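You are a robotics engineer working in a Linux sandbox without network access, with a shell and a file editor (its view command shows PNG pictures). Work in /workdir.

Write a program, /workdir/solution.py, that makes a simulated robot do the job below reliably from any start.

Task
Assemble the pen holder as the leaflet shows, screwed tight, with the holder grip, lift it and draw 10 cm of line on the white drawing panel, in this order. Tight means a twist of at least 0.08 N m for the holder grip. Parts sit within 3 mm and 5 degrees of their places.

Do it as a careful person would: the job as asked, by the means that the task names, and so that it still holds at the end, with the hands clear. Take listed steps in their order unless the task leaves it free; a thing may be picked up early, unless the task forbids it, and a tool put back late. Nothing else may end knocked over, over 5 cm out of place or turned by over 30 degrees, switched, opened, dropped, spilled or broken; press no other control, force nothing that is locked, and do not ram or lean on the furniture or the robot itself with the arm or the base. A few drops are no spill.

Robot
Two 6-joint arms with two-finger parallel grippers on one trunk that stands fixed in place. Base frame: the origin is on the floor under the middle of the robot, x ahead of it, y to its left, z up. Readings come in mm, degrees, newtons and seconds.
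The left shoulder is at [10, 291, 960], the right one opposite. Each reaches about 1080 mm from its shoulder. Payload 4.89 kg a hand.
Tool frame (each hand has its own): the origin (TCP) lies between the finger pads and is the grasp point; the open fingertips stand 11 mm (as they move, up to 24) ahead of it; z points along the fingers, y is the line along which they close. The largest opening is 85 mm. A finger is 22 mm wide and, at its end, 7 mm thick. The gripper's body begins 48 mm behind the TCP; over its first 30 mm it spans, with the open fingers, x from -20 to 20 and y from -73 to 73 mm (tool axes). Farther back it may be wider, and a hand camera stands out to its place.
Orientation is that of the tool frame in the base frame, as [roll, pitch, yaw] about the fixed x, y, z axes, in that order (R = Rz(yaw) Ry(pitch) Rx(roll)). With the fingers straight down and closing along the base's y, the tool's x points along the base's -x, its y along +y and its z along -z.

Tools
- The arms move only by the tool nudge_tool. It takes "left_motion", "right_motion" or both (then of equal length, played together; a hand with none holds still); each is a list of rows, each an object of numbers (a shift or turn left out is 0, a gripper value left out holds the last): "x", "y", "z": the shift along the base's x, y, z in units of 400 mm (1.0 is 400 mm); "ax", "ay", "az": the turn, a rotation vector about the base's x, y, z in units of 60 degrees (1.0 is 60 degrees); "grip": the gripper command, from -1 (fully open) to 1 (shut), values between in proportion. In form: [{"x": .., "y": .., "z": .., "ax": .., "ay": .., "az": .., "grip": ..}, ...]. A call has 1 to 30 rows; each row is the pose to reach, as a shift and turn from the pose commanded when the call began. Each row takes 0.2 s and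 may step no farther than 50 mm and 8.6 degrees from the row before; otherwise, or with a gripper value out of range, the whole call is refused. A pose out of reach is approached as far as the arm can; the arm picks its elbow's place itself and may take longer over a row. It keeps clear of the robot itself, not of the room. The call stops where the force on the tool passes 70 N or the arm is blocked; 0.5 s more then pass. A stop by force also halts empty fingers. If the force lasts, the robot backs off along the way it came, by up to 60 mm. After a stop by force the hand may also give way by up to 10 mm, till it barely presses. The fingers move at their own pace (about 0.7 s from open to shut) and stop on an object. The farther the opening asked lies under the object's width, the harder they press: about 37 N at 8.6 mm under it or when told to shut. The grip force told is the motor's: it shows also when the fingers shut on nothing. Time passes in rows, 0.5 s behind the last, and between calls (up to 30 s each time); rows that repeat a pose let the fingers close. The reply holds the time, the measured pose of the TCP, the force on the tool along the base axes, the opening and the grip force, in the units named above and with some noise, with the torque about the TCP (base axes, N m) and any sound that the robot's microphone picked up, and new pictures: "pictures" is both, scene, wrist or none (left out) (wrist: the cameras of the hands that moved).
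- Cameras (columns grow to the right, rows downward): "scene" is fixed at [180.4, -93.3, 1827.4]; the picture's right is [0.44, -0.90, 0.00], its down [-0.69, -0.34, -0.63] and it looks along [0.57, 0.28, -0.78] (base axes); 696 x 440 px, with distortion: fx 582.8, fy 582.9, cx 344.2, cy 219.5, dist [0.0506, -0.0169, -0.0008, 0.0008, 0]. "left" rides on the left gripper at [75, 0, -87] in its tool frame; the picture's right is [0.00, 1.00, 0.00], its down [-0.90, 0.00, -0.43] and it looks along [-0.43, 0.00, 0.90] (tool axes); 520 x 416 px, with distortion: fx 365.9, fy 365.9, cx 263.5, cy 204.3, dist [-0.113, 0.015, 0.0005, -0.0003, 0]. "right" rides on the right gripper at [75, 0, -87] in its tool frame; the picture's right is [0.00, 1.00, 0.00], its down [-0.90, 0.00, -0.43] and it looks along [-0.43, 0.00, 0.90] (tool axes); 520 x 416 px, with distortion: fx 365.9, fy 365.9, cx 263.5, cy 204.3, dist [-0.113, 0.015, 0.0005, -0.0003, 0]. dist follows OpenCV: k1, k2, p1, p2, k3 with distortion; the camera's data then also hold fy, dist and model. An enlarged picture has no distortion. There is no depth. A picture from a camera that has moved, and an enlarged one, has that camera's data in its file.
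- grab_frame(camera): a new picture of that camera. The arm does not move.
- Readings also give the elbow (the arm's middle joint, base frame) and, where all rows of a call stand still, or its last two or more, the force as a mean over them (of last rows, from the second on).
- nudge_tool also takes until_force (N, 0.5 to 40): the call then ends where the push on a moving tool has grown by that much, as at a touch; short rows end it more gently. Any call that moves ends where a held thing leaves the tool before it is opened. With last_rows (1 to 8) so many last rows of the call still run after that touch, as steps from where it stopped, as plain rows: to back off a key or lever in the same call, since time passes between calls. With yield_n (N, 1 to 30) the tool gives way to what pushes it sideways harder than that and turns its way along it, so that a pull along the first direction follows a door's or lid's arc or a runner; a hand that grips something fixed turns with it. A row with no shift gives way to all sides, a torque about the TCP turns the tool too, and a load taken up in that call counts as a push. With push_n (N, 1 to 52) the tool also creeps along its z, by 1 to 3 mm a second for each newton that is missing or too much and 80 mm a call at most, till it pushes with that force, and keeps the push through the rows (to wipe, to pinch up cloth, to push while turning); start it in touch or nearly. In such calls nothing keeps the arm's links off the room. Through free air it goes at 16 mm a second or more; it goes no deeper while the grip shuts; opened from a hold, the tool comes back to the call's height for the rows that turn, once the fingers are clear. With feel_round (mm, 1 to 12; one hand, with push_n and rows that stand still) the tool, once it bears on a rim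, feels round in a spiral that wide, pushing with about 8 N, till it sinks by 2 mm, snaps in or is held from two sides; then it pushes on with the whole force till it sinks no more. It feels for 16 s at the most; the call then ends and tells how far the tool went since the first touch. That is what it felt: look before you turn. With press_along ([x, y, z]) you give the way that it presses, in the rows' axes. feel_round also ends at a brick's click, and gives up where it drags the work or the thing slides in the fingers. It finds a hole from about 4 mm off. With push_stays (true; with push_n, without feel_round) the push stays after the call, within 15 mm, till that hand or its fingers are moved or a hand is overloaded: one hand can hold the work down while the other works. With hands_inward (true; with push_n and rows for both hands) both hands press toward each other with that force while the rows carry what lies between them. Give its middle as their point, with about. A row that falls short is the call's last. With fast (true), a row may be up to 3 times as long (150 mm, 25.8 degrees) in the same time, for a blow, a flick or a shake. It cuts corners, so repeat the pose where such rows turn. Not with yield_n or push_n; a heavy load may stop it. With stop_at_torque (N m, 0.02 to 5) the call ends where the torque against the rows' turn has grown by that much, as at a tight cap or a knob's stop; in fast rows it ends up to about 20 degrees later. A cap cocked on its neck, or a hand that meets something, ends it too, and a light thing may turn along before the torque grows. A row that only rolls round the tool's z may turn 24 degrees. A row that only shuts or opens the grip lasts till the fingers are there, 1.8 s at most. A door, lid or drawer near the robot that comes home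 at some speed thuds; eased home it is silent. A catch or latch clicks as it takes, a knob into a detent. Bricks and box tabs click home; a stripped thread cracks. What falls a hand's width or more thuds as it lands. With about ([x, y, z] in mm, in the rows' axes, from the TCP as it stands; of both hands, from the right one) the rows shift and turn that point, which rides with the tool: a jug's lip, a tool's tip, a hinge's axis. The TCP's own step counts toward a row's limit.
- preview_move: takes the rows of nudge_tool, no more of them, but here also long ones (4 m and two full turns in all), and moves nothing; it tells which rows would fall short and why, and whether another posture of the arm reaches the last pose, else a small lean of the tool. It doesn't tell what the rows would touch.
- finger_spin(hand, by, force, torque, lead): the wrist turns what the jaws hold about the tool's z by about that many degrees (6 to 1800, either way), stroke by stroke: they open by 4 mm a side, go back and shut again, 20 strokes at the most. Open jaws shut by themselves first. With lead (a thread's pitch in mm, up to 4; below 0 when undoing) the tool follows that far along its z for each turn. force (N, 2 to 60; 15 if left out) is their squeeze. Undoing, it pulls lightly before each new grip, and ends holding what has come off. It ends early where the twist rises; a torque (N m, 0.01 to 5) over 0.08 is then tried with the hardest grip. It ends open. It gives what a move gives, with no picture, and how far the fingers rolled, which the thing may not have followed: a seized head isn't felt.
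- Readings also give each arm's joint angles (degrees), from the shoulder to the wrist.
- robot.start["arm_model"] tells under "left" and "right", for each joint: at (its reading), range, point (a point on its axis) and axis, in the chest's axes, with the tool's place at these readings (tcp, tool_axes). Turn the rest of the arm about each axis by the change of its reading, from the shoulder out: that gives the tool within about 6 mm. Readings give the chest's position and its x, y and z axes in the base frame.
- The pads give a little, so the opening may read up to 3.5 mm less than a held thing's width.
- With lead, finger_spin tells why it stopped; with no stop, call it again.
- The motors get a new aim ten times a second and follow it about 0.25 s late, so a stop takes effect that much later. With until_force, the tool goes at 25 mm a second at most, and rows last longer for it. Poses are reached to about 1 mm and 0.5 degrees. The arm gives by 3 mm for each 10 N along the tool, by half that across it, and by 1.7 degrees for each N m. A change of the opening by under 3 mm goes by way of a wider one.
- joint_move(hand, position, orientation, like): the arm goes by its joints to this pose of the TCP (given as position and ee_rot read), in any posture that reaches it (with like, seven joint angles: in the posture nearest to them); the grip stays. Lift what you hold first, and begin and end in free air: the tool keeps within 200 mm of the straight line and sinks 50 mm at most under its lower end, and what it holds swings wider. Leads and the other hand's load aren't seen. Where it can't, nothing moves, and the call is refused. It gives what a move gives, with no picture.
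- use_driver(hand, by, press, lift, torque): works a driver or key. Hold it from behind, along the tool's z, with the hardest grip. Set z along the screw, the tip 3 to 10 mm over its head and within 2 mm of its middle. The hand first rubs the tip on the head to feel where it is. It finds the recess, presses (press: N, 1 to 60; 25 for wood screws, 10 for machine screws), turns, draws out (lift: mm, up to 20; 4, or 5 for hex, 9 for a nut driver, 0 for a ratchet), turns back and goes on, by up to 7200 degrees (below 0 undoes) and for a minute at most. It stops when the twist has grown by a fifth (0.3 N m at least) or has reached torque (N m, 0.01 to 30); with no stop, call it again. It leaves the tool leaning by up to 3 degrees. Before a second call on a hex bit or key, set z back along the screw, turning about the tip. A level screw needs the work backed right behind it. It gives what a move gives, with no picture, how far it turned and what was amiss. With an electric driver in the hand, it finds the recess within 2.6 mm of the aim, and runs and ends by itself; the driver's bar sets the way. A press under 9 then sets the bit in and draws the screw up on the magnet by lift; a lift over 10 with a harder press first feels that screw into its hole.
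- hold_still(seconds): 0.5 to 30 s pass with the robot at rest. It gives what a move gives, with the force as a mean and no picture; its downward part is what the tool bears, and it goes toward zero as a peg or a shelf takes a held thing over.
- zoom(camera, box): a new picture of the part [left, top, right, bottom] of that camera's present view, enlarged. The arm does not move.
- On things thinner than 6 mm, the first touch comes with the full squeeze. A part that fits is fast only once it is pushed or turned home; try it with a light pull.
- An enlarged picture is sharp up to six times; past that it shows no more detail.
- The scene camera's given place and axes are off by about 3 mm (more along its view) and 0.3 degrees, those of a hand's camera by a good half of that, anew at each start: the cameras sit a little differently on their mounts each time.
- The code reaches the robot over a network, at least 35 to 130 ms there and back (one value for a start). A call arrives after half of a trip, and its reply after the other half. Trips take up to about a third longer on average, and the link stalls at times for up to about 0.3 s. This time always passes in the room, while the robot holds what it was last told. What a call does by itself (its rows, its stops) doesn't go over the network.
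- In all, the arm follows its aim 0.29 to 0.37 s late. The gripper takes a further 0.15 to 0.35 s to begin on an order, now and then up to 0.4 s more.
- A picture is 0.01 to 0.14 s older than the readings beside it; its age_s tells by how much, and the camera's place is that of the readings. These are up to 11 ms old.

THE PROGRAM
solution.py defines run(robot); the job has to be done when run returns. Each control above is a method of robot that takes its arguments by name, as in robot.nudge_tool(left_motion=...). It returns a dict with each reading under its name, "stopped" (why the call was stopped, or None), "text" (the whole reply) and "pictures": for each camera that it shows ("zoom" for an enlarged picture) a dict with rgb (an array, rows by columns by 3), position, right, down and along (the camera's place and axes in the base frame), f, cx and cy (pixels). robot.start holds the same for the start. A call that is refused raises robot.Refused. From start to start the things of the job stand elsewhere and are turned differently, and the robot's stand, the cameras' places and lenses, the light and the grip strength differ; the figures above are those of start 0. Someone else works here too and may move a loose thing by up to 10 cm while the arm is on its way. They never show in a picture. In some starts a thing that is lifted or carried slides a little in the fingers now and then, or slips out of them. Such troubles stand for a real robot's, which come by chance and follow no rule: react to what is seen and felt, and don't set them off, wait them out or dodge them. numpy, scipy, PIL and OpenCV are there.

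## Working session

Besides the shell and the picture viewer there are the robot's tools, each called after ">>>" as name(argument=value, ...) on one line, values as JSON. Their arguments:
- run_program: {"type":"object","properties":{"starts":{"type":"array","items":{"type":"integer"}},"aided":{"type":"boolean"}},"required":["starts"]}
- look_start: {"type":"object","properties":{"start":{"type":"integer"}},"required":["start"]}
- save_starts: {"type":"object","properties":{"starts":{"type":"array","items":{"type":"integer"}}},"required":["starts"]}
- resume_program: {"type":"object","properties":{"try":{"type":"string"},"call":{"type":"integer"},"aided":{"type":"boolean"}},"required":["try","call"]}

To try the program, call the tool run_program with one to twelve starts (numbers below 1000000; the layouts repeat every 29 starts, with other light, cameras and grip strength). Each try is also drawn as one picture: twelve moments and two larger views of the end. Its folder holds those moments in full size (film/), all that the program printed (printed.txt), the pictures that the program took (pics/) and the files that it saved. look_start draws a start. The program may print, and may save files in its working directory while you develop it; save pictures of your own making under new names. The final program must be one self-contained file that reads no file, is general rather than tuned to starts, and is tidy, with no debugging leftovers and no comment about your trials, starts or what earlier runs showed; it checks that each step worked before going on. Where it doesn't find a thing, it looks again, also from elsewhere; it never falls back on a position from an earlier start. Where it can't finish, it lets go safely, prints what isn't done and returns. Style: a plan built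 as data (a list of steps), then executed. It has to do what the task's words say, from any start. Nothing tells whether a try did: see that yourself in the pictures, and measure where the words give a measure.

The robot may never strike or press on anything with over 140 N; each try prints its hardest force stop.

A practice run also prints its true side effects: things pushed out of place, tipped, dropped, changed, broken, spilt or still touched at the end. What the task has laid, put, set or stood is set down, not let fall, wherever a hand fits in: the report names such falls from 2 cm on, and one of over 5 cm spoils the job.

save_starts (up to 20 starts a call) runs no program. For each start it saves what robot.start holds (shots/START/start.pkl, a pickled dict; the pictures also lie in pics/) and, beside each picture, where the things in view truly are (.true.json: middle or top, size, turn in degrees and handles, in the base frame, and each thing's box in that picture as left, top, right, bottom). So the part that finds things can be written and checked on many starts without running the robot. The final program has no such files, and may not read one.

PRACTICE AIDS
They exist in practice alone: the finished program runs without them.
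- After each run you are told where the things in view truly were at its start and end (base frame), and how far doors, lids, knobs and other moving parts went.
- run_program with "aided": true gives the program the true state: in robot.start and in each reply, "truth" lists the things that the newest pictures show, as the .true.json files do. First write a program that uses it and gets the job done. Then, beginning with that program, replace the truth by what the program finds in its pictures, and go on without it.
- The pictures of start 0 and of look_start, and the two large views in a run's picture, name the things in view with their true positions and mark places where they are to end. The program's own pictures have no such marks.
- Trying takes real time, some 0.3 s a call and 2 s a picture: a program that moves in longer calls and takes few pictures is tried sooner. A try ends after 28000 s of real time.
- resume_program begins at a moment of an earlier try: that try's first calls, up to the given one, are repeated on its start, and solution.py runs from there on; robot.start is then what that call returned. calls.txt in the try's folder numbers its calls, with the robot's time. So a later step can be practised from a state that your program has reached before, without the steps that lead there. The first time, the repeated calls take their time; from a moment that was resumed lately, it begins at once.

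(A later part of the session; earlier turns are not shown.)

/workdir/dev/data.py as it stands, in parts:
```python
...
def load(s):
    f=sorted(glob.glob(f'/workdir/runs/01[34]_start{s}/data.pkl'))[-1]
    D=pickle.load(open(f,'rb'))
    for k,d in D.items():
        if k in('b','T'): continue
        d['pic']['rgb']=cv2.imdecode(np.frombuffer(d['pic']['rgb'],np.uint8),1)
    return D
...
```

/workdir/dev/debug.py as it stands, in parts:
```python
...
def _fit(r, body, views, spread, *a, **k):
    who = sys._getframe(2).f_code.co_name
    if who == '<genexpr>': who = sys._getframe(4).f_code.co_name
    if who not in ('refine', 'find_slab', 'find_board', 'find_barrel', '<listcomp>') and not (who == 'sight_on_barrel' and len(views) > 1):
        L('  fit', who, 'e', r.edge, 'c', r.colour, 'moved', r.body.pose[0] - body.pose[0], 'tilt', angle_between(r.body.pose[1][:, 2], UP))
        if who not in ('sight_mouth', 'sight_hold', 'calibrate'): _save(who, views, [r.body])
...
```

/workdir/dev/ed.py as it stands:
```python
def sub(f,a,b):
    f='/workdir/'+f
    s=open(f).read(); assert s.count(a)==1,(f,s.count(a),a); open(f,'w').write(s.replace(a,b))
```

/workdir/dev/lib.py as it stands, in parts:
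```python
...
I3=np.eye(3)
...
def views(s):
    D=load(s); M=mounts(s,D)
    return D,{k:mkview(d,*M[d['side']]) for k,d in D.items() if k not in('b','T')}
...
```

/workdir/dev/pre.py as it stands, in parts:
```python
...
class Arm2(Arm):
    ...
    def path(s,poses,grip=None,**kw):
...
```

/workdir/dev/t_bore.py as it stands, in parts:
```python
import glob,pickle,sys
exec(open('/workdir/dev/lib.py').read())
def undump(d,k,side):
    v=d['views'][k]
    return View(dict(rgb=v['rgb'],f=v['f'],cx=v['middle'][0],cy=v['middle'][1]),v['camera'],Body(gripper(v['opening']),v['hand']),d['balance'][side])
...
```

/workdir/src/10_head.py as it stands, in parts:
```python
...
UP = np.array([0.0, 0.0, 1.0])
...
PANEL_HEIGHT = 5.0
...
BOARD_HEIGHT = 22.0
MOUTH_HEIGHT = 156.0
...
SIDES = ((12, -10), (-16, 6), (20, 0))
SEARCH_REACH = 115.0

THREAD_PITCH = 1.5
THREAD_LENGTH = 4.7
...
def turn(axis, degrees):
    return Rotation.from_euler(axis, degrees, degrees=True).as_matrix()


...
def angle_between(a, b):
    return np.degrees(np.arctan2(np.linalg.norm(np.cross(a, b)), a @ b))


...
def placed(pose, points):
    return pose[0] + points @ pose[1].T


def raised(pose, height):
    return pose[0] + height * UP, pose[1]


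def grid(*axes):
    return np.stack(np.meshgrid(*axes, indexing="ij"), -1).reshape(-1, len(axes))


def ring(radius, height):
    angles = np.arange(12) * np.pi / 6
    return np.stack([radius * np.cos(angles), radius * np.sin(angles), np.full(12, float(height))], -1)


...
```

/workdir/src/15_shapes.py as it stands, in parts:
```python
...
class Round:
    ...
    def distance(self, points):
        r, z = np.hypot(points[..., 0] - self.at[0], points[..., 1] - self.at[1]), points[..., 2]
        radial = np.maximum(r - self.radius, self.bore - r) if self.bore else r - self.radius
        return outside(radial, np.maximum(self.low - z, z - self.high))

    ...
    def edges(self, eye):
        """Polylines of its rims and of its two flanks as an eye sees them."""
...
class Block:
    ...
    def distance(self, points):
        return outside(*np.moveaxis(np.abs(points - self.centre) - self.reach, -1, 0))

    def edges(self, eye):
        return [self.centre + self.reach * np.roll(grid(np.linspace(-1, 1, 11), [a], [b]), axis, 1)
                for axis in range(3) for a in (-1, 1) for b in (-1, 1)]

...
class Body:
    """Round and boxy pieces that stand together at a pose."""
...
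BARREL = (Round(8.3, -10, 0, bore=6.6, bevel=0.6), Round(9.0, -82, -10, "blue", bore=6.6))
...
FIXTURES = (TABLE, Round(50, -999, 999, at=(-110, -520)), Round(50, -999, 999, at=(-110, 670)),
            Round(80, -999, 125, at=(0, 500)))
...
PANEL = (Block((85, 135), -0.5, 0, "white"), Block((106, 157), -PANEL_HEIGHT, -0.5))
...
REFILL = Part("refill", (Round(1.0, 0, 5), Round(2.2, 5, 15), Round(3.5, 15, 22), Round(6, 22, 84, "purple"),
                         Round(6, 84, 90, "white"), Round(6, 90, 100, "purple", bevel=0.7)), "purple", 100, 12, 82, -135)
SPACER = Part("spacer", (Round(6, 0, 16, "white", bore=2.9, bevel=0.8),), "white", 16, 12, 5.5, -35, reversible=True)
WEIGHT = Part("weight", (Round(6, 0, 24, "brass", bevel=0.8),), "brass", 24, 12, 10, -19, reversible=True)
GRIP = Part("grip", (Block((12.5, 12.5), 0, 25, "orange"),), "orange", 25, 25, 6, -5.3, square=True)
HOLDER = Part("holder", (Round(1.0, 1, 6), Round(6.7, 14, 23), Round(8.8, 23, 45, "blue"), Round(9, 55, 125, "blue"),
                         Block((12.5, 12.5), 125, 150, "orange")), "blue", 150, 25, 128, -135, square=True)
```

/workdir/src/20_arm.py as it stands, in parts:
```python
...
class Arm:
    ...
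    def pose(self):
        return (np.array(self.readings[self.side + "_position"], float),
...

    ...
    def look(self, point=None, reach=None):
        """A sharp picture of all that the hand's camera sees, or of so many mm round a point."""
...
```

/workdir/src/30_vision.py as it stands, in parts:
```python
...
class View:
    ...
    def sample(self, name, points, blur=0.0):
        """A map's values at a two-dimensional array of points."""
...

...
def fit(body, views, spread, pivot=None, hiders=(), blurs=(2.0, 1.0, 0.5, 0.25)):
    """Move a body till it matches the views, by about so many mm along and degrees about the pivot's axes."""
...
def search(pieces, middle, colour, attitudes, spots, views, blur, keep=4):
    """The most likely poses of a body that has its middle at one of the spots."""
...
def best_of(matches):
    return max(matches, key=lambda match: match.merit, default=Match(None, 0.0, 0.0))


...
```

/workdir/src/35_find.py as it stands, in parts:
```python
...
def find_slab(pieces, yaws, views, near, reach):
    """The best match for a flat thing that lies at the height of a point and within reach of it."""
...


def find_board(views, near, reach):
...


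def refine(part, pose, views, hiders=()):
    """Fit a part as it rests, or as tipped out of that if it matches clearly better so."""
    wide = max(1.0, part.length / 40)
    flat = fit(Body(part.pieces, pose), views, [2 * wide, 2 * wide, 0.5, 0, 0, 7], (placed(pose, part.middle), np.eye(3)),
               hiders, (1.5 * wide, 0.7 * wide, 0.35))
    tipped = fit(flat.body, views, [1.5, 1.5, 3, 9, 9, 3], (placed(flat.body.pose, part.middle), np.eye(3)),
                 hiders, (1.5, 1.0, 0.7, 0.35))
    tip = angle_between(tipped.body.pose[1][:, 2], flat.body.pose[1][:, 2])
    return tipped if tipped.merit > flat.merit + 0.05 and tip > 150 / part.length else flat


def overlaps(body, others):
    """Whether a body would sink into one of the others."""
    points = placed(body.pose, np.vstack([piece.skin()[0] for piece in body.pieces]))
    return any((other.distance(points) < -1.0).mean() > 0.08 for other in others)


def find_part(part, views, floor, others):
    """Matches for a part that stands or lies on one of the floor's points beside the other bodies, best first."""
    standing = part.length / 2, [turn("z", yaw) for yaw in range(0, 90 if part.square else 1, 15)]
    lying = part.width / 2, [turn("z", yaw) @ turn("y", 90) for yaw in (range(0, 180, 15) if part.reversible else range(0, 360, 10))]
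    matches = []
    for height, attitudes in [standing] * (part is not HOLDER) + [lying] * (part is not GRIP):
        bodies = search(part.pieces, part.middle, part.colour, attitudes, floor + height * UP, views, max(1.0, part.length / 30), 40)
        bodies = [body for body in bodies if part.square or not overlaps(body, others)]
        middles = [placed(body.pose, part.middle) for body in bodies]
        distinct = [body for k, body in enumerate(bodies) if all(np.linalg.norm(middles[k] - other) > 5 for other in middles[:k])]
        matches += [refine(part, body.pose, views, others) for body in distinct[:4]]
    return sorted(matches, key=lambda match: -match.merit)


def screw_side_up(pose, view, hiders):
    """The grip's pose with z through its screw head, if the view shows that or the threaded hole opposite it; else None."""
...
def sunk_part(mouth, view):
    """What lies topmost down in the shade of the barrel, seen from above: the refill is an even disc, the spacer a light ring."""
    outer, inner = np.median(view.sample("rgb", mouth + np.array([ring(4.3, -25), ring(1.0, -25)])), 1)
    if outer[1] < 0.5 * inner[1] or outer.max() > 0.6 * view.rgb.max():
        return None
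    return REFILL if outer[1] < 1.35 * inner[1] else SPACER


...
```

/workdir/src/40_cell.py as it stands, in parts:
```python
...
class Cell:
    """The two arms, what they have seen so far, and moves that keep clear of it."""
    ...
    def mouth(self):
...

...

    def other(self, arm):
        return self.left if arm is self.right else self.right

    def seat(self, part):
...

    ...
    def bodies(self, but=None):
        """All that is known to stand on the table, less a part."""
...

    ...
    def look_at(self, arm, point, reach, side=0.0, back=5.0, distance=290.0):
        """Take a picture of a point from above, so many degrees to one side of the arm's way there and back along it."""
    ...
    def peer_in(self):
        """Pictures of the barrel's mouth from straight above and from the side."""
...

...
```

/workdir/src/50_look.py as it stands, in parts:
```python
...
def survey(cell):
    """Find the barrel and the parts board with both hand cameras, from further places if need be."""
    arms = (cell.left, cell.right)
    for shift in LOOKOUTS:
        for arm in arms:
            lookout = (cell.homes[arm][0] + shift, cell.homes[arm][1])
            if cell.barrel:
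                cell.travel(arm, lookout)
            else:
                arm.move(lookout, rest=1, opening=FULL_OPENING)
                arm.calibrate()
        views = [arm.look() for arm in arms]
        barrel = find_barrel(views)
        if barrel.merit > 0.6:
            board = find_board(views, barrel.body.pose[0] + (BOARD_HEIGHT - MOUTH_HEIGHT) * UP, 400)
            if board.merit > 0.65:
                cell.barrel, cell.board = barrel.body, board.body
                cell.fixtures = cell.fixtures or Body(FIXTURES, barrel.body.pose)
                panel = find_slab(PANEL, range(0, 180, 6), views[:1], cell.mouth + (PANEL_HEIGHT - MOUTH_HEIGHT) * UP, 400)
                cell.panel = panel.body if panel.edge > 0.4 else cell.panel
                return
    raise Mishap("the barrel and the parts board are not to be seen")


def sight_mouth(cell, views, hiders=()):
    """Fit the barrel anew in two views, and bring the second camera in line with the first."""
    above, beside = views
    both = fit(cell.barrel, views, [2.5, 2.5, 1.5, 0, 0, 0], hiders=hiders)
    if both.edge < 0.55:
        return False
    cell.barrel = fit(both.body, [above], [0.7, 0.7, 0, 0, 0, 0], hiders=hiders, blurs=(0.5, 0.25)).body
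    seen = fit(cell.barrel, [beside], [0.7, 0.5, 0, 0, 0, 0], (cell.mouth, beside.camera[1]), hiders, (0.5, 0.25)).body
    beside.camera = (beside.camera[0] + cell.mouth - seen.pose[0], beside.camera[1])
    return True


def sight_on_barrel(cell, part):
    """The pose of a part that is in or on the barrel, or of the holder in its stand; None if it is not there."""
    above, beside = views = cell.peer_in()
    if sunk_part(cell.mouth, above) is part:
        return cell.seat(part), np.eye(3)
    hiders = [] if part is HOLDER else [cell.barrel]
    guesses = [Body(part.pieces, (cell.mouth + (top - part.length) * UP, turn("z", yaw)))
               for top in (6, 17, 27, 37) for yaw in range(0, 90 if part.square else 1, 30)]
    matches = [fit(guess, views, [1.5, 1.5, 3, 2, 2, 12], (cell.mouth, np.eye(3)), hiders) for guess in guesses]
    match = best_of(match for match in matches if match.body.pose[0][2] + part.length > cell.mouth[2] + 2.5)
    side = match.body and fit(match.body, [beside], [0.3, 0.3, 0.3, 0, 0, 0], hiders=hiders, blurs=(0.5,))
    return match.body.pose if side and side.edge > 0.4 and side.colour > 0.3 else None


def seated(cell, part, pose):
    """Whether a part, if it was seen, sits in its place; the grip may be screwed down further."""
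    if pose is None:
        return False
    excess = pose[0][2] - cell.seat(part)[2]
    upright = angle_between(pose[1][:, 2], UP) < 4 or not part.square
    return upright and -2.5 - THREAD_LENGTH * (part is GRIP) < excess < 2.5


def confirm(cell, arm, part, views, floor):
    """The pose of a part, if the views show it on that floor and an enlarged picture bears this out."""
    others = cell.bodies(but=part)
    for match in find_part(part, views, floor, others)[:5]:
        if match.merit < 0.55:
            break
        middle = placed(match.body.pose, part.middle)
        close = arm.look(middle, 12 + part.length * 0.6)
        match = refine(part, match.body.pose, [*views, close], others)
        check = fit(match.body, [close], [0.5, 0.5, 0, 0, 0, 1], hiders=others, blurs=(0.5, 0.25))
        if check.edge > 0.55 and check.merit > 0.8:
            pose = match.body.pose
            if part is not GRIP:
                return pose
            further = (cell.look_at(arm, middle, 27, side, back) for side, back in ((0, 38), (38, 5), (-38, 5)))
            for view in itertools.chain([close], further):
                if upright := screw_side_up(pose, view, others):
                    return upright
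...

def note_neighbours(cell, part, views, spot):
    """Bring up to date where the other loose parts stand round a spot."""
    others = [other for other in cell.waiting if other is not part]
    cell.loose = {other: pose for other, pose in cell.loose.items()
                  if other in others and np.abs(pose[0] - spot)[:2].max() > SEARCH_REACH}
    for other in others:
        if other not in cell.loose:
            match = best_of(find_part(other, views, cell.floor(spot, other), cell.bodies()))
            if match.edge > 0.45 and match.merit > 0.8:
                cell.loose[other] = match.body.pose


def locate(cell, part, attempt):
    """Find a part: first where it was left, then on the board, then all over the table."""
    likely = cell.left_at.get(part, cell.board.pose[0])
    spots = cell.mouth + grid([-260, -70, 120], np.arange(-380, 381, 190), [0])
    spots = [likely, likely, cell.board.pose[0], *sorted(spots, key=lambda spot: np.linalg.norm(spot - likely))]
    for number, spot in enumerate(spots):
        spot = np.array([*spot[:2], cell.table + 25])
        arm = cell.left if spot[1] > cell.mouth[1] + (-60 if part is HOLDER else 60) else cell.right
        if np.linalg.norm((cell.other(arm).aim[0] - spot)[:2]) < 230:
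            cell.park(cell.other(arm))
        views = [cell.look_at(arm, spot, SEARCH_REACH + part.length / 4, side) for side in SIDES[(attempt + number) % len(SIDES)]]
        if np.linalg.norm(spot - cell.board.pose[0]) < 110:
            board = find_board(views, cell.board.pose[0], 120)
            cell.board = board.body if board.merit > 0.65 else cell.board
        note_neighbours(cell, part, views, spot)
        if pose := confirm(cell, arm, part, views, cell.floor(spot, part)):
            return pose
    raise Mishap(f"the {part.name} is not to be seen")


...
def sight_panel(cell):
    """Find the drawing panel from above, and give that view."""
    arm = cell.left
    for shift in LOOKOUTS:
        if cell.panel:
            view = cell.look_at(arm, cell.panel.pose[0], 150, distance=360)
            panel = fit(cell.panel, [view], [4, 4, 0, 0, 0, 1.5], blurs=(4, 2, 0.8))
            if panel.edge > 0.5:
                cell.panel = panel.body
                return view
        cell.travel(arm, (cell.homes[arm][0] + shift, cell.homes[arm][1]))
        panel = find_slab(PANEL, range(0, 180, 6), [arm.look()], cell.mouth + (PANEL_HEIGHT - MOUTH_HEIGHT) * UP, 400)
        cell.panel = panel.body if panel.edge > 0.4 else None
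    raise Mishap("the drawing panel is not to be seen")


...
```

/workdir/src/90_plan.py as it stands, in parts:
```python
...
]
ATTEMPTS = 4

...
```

View /workdir/runs/020_start16/film.png

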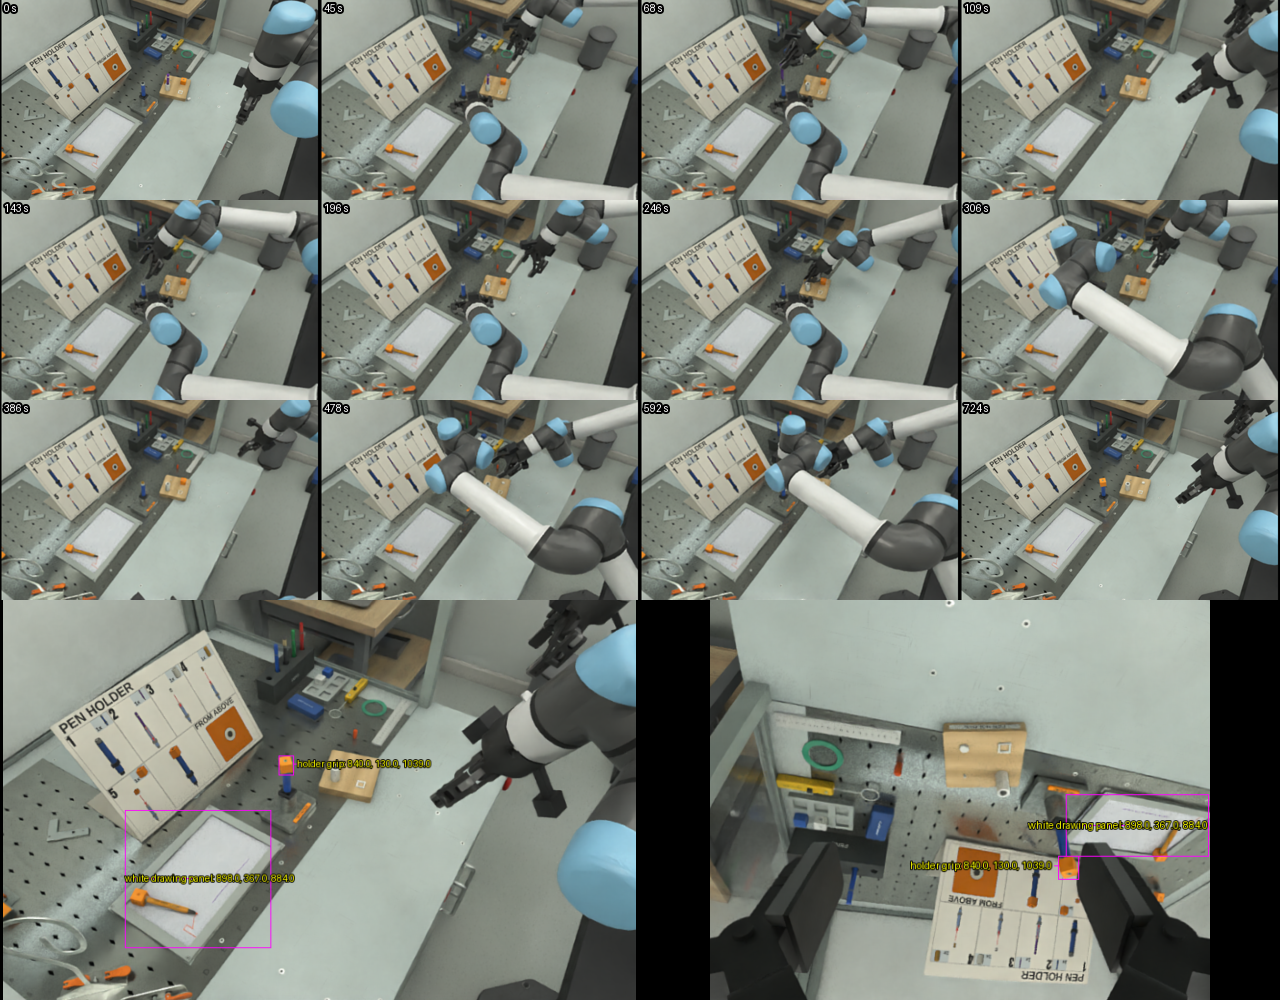

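```bash
cd /workdir; cat dev/ed.py; cat > /tmp/e1.py <<'EOF'
import sys; sys.path.insert(0,'/workdir/dev')
from ed import sub
sub('src/40_cell.py', '''    def other(self, arm):
''', '''    def move_barrel(self, barrel):
        """Take on a new fit of the barrel. The heights of the table and of the flat things on it go by its mouth."""
        rise, self.barrel = barrel.pose[0][2] - self.mouth[2], barrel
        self.board, self.panel = (body and replace(body, pose=raised(body.pose, rise)) for body in (self.board, self.panel))

    def other(self, arm):
''')
sub('src/50_look.py', '''    cell.barrel = fit(both.body, [above], [0.7, 0.7, 0, 0, 0, 0], hiders=hiders, blurs=(0.5, 0.25)).body
''', '''    cell.move_barrel(fit(both.body, [above], [0.7, 0.7, 0, 0, 0, 0], hiders=hiders, blurs=(0.5, 0.25)).body)
''')
sub('src/50_look.py', '''            board = find_board(views, barrel.body.pose[0] + (BOARD_HEIGHT - MOUTH_HEIGHT) * UP, 400)
            if board.merit > 0.65:
                cell.barrel, cell.board = barrel.body, board.body
                cell.fixtures = cell.fixtures or Body(FIXTURES, barrel.body.pose)
                panel = find_slab(PANEL, range(0, 180, 6), views[:1], cell.mouth + (PANEL_HEIGHT - MOUTH_HEIGHT) * UP, 400)
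                cell.panel = panel.body if panel.edge > 0.4 else cell.panel
                return
''', '''            board = find_board(views, barrel.body.pose[0] + (BOARD_HEIGHT - MOUTH_HEIGHT) * UP, 400)
            if board.merit > 0.65:
                cell.barrel, cell.board = barrel.body, board.body
                cell.fixtures = cell.fixtures or Body(FIXTURES, barrel.body.pose)
                cell.panel = find_panel(views[0], cell.mouth)
                return
''')
sub('src/50_look.py', '''        panel = find_slab(PANEL, range(0, 180, 6), [arm.look()], cell.mouth + (PANEL_HEIGHT - MOUTH_HEIGHT) * UP, 400)
        cell.panel = panel.body if panel.edge > 0.4 else None
''', '''        cell.panel = find_panel(arm.look(), cell.mouth)
''')
sub('src/35_find.py', '''def refine(''', '''def find_panel(view, mouth):
    panel = find_slab(PANEL, range(0, 180, 6), [view], mouth + (PANEL_HEIGHT - MOUTH_HEIGHT) * UP, 400)
    return panel.body if panel.edge > 0.4 else None


def refine(''')
sub('src/35_find.py', '''    return any((other.distance(points) < -1.0).mean() > 0.08 for other in others)
''', '''    return any((other.distance(points) < -depth).mean() > 0.08 for other in others)
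''')
sub('src/35_find.py', '''def overlaps(body, others):
    """Whether a body would sink into one of the others."""
''', '''def overlaps(body, others, depth):
    """Whether a body would sink so deep into one of the others."""
''')
sub('src/35_find.py', '''not overlaps(body, others)]''', '''not overlaps(body, others, 1.2)]''')
sub('src/35_find.py', '''    return sorted(matches, key=lambda match: -match.merit)
''', '''    return sorted((match for match in matches if part.square or not overlaps(match.body, others, 2.5)), key=lambda match: -match.merit)


def borne_out(body, view, hiders, edge):
    """Whether one view by itself shows a body at its pose, with at least that share of its edges."""
    match = fit(body, [view], [0.5, 0.5, 0.3, 0, 0, 1], hiders=hiders, blurs=(0.5, 0.25))
    return match.edge > edge and match.colour > 0.35
''')
sub('src/35_find.py', '''1.35 * inner[1]''', '''1.17 * inner[1]''')
old=open('/workdir/src/50_look.py').read()
a=old.index('def sight_on_barrel'); b=old.index('def note_neighbours')
new='''def sight_on_barrel(cell, part):
    """The pose of a part that is in or on the barrel, or of the holder in its stand; None if it is not there."""
    above, beside = views = cell.peer_in()
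    if part in (REFILL, SPACER) and (sunk := sunk_part(cell.mouth, above)):
        return (cell.seat(part), np.eye(3)) if part in (sunk, REFILL) else None
    hiders = [] if part is HOLDER else [cell.barrel]
    guesses = [Body(part.pieces, (cell.mouth + (top - part.length) * UP, turn("z", yaw)))
               for top in (6, 17, 27, 37) for yaw in range(0, 90 if part.square else 1, 30)]
    matches = [fit(guess, views, [1.5, 1.5, 3, 2, 2, 12], (cell.mouth, np.eye(3)), hiders) for guess in guesses]
    match = best_of(match for match in matches if match.body.pose[0][2] + part.length > cell.mouth[2] + 2.5)
    return match.body.pose if match.body and borne_out(match.body, beside, hiders, 0.4 if part.square else 0.22) else None


def seated(cell, part, pose):
    """Whether a part, if it was seen, sits in its place; the grip may be screwed down further."""
    if pose is None:
        return False
    excess = pose[0][2] - cell.seat(part)[2]
    if not part.square:
        return abs(excess) < 5
    return angle_between(pose[1][:, 2], UP) < 4 and -2.5 - THREAD_LENGTH * (part is GRIP) < excess < 2.5


def confirm(cell, arm, part, views, floor):
    """The pose of a part, if the views show it on that floor and enlarged pictures from two sides bear this out."""
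    others, reach = cell.bodies(but=part), 12 + part.length * 0.6
    for match in find_part(part, views, floor, others)[:5]:
        if match.merit < 0.55:
            break
        middle = placed(match.body.pose, part.middle)
        close = arm.look(middle, reach)
        body = refine(part, match.body.pose, [*views, close], others).body
        for side, back in OBLIQUES if borne_out(body, close, others, 0.55) else ():
            oblique = cell.look_at(arm, middle, reach, side, back)
            if borne_out(body, oblique, others, 0.5):
                if part is not GRIP:
                    return body.pose
                if pose := screw_side_up(body.pose, close, others) or screw_side_up(body.pose, oblique, others):
                    return pose
    return None


'''
open('/workdir/src/50_look.py','w').write(old[:a]+new+old[b:])
sub('src/50_look.py','''grid([-260, -70, 120], np.arange(-380, 381, 190), [0])''','''grid([-270, -90, 90], [-360, -180, 0, 180], [0])''')
sub('src/10_head.py','''SEARCH_REACH = 115.0
''','''OBLIQUES = ((0, 38), (38, 5), (-38, 5))
SEARCH_REACH = 115.0
''')
sub('src/90_plan.py','ATTEMPTS = 4','ATTEMPTS = 6')
sub('dev/debug.py',"""    if who == '<genexpr>': who = sys._getframe(4).f_code.co_name
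""","""    if who == '<genexpr>': who = sys._getframe(4).f_code.co_name
    if who == 'borne_out': who = sys._getframe(3).f_code.co_name
""")
EOF
python3 /tmp/e1.py && dev/build.sh dev/debug.py && python3 -c "import solution"; rm -f log.txt
cat > dev/t_seat.py <<'EOF'
exec(open('/workdir/dev/t_bore.py').read().split("if __name__")[0])
import types
pat=sys.argv[1]
_b=borne_out
def borne_out(body,view,hiders,edge):
    m=fit(body, [view], [0.5, 0.5, 0.3, 0, 0, 1], hiders=hiders, blurs=(0.5, 0.25)); print('   side %.2f %.2f'%(m.edge,m.colour),end=''); return _b(body,view,hiders,edge)
for f in sorted(glob.glob(f'/workdir/runs/{pat}/dump.pkl')):
    for d in [d for d in pickle.load(open(f,'rb')) if d['tag']=='peer']:
        T={t['name']:t for t in d['truth'] or []}
        if 'holder grip' in T and T['holder grip']['centre'][2]>1000: continue
        vs=[undump(d,0,'right'),undump(d,1,'left')]
        c=Cell.__new__(Cell); c.barrel=Body(BARREL,(d['mouth'],I3)); c.peer_in=lambda:vs
        o,i=np.median(vs[0].sample("rgb", c.mouth + np.array([ring(4.3, -25), ring(1.0, -25)])), 1)
        top=[n for n,t in T.items() if np.hypot(*(np.array(t['centre'])-d['mouth'])[:2])<5 and 'barrel' not in n and 'stand' not in n]
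        print(f.split('/')[-2],top,'ratio %.2f bright %.2f'%(o[1]/i[1],o.max()/vs[0].rgb.max()),end='')
        p=sight_on_barrel(c,WEIGHT); print(' weight',p and round(p[0][2]-c.seat(WEIGHT)[2],1))
EOF
python3 dev/t_seat.py '0[12][09]_start*'
```

```text
def sub(f,a,b):
    f='/workdir/'+f
    s=open(f).read(); assert s.count(a)==1,(f,s.count(a),a); open(f,'w').write(s.replace(a,b))
019_start1 [] ratio 0.11 bright 0.03   side 0.30 0.00 weight None
019_start1 ['felt refill'] ratio 0.73 bright 0.23   side 0.20 0.00 weight None
019_start1 ['felt refill', 'spacer'] ratio 1.58 bright 0.39   side 0.18 0.00 weight None
019_start1 ['felt refill', 'spacer', 'brass weight'] ratio 0.99 bright 1.00   side 0.35 0.68 weight 1.5
019_start11 [] ratio 0.15 bright 0.03   side 0.14 0.00 weight None
019_start11 ['felt refill'] ratio 0.90 bright 0.22   side 0.14 0.00 weight None
019_start12 [] ratio 0.05 bright 0.01   side 0.33 0.00 weight None
019_start12 ['felt refill'] ratio 0.87 bright 0.20   side 0.29 0.00 weight None
019_start12 ['felt refill', 'spacer'] ratio 1.58 bright 0.31   side 0.26 0.00 weight None
019_start12 ['felt refill', 'spacer', 'brass weight'] ratio 0.98 bright 0.96   side 0.37 0.76 weight 1.4
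019_start16 [] ratio 0.13 bright 0.02   side 0.14 0.00 weight None
019_start16 ['felt refill'] ratio 0.90 bright 0.21   side 0.22 0.00 weight None
019_start27 [] ratio 0.06 bright 0.02   side 0.35 0.00 weight None
019_start27 ['felt refill'] ratio 0.89 bright 0.22   side 0.35 0.00 weight None
019_start27 ['felt refill', 'spacer'] ratio 1.70 bright 0.34   side 0.35 0.00 weight None
019_start5 [] ratio 0.18 bright 0.06   side 0.36 0.00 weight None
019_start5 ['felt refill'] ratio 0.91 bright 0.33   side 0.21 0.00 weight None
019_start5 ['felt refill', 'spacer'] ratio 1.43 bright 0.45   side 0.29 0.00 weight None
020_start1 [] ratio 0.10 bright 0.03   side 0.29 0.00 weight None
020_start1 ['felt refill'] ratio 0.88 bright 0.27   side 0.19 0.00 weight None
020_start1 ['felt refill'] ratio 0.88 bright 0.30   side 0.36 0.00 weight None
020_start1 ['felt refill'] ratio 0.89 bright 0.27   side 0.35 0.00 weight None
020_start1 ['felt refill'] ratio 0.89 bright 0.28   side 0.29 0.00 weight None
020_start11 [] ratio 0.10 bright 0.02   side 0.14 0.00 weight None
020_start11 ['felt refill'] ratio 0.88 bright 0.25   side 0.15 0.00 weight None
020_start11 ['felt refill', 'spacer'] ratio 1.65 bright 0.36   side 0.12 0.00 weight None
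020_start11 ['felt refill', 'spacer', 'brass weight'] ratio 1.01 bright 1.00   side 0.41 0.64 weight 0.7
020_start16 [] ratio 0.13 bright 0.02   side 0.14 0.00 weight None
020_start16 ['felt refill'] ratio 0.85 bright 0.20   side 0.21 0.00 weight None
020_start16 ['felt refill'] ratio 0.86 bright 0.23   side 0.14 0.00 weight None
020_start16 ['felt refill'] ratio 0.87 bright 0.22   side 0.15 0.00 weight None
020_start16 ['felt refill', 'spacer'] ratio 1.68 bright 0.35   side 0.15 0.00 weight None
020_start16 ['felt refill', 'spacer', 'brass weight'] ratio 0.99 bright 1.00   side 0.37 0.61 weight 0.7
020_start16 ['felt refill', 'spacer', 'brass weight'] ratio 0.99 bright 0.99   side 0.36 0.63 weight 0.7
020_start16 ['felt refill', 'spacer', 'brass weight'] ratio 1.01 bright 0.94   side 0.42 0.72 weight 1.1
020_start27 [] ratio 0.07 bright 0.02   side 0.35 0.00 weight None
020_start27 ['felt refill'] ratio 0.90 bright 0.24   side 0.35 0.00 weight None
020_start27 ['felt refill'] ratio 0.89 bright 0.24   side 0.35 0.00 weight None
020_start27 ['felt refill'] ratio 0.90 bright 0.22   side 0.35 0.00 weight None
020_start27 ['felt refill'] ratio 0.91 bright 0.22   side 0.35 0.00 weight None
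020_start5 [] ratio 0.19 bright 0.06   side 0.25 0.00 weight None
020_start5 ['felt refill'] ratio 0.90 bright 0.31   side 0.23 0.00 weight None
020_start5 ['felt refill', 'spacer'] ratio 1.46 bright 0.44   side 0.29 0.00 weight None
020_start5 ['felt refill', 'spacer', 'brass weight'] ratio 1.00 bright 1.00   side 0.41 0.65 weight 2.8
020_start5 ['felt refill', 'spacer', 'brass weight'] ratio 1.00 bright 1.00   side 0.40 0.72 weight 2.7
020_start5 ['felt refill', 'spacer', 'brass weight'] ratio 1.00 bright 1.00   side 0.39 0.65 weight 2.9
020_start5 ['felt refill', 'spacer', 'brass weight'] ratio 1.00 bright 1.00   side 0.38 0.72 weight 3.1
```

```bash
cd /workdir
cat > dev/sum.py <<'EOF'
import sys,glob,re,json,numpy as np
for d in sorted(glob.glob(f'/workdir/runs/{sys.argv[1]}_start*'),key=lambda d:int(d.split('start')[1])):
    L=open(d+'/log.txt').read().splitlines()
    out=[]; sc={}
    for l in L:
        t=l.split()[0]
        if 'RAISE' in l: out.append(f"\n     !{l}")
        if m:=re.search(r'fit (\w+) e ([-\d.]+) c ([-\d.]+)',l): sc.setdefault(m[1],[]).append(float(m[2]))
        if m:=re.search(r'located (\w+) (\[.*?\]).*true \((\[.*?\])',l):
            e=np.linalg.norm(np.subtract(json.loads(m[2]),json.loads(m[3])))
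            if e>2: out.append(f'\n     {t} located {m[1]} err {e:.1f}')
        if m:=re.search(r'hold (\w+) .*centre (\[.*?\]).*true \((\[.*?\])',l):
            e=np.linalg.norm(np.subtract(json.loads(m[2]),json.loads(m[3])))
            if e>2.2 and m[1]!='holder': out.append(f'\n     {t} hold {m[1]} err {e:.1f}')
        if 'follow' in l and ' False ' in l and 'stop_at_torque' not in l: out.append('\n     '+re.sub(r'False (.{0,25}).*? short',r'\1 short',l)[:150])
        if 'tighten' in l: out.append(' | '+l[:70])
        if 'set down' in l: out.append(f'\n     {t} set down')
    print(d.split('/')[-1],'t',L[-1].split()[0],' '.join(f'{k[:9]} {min(v):.2f}' for k,v in sc.items() if k in('pick_up','sight_mouth','sight_panel','calibrate')),''.join(out))
EOF
```

```text
(no output)
```

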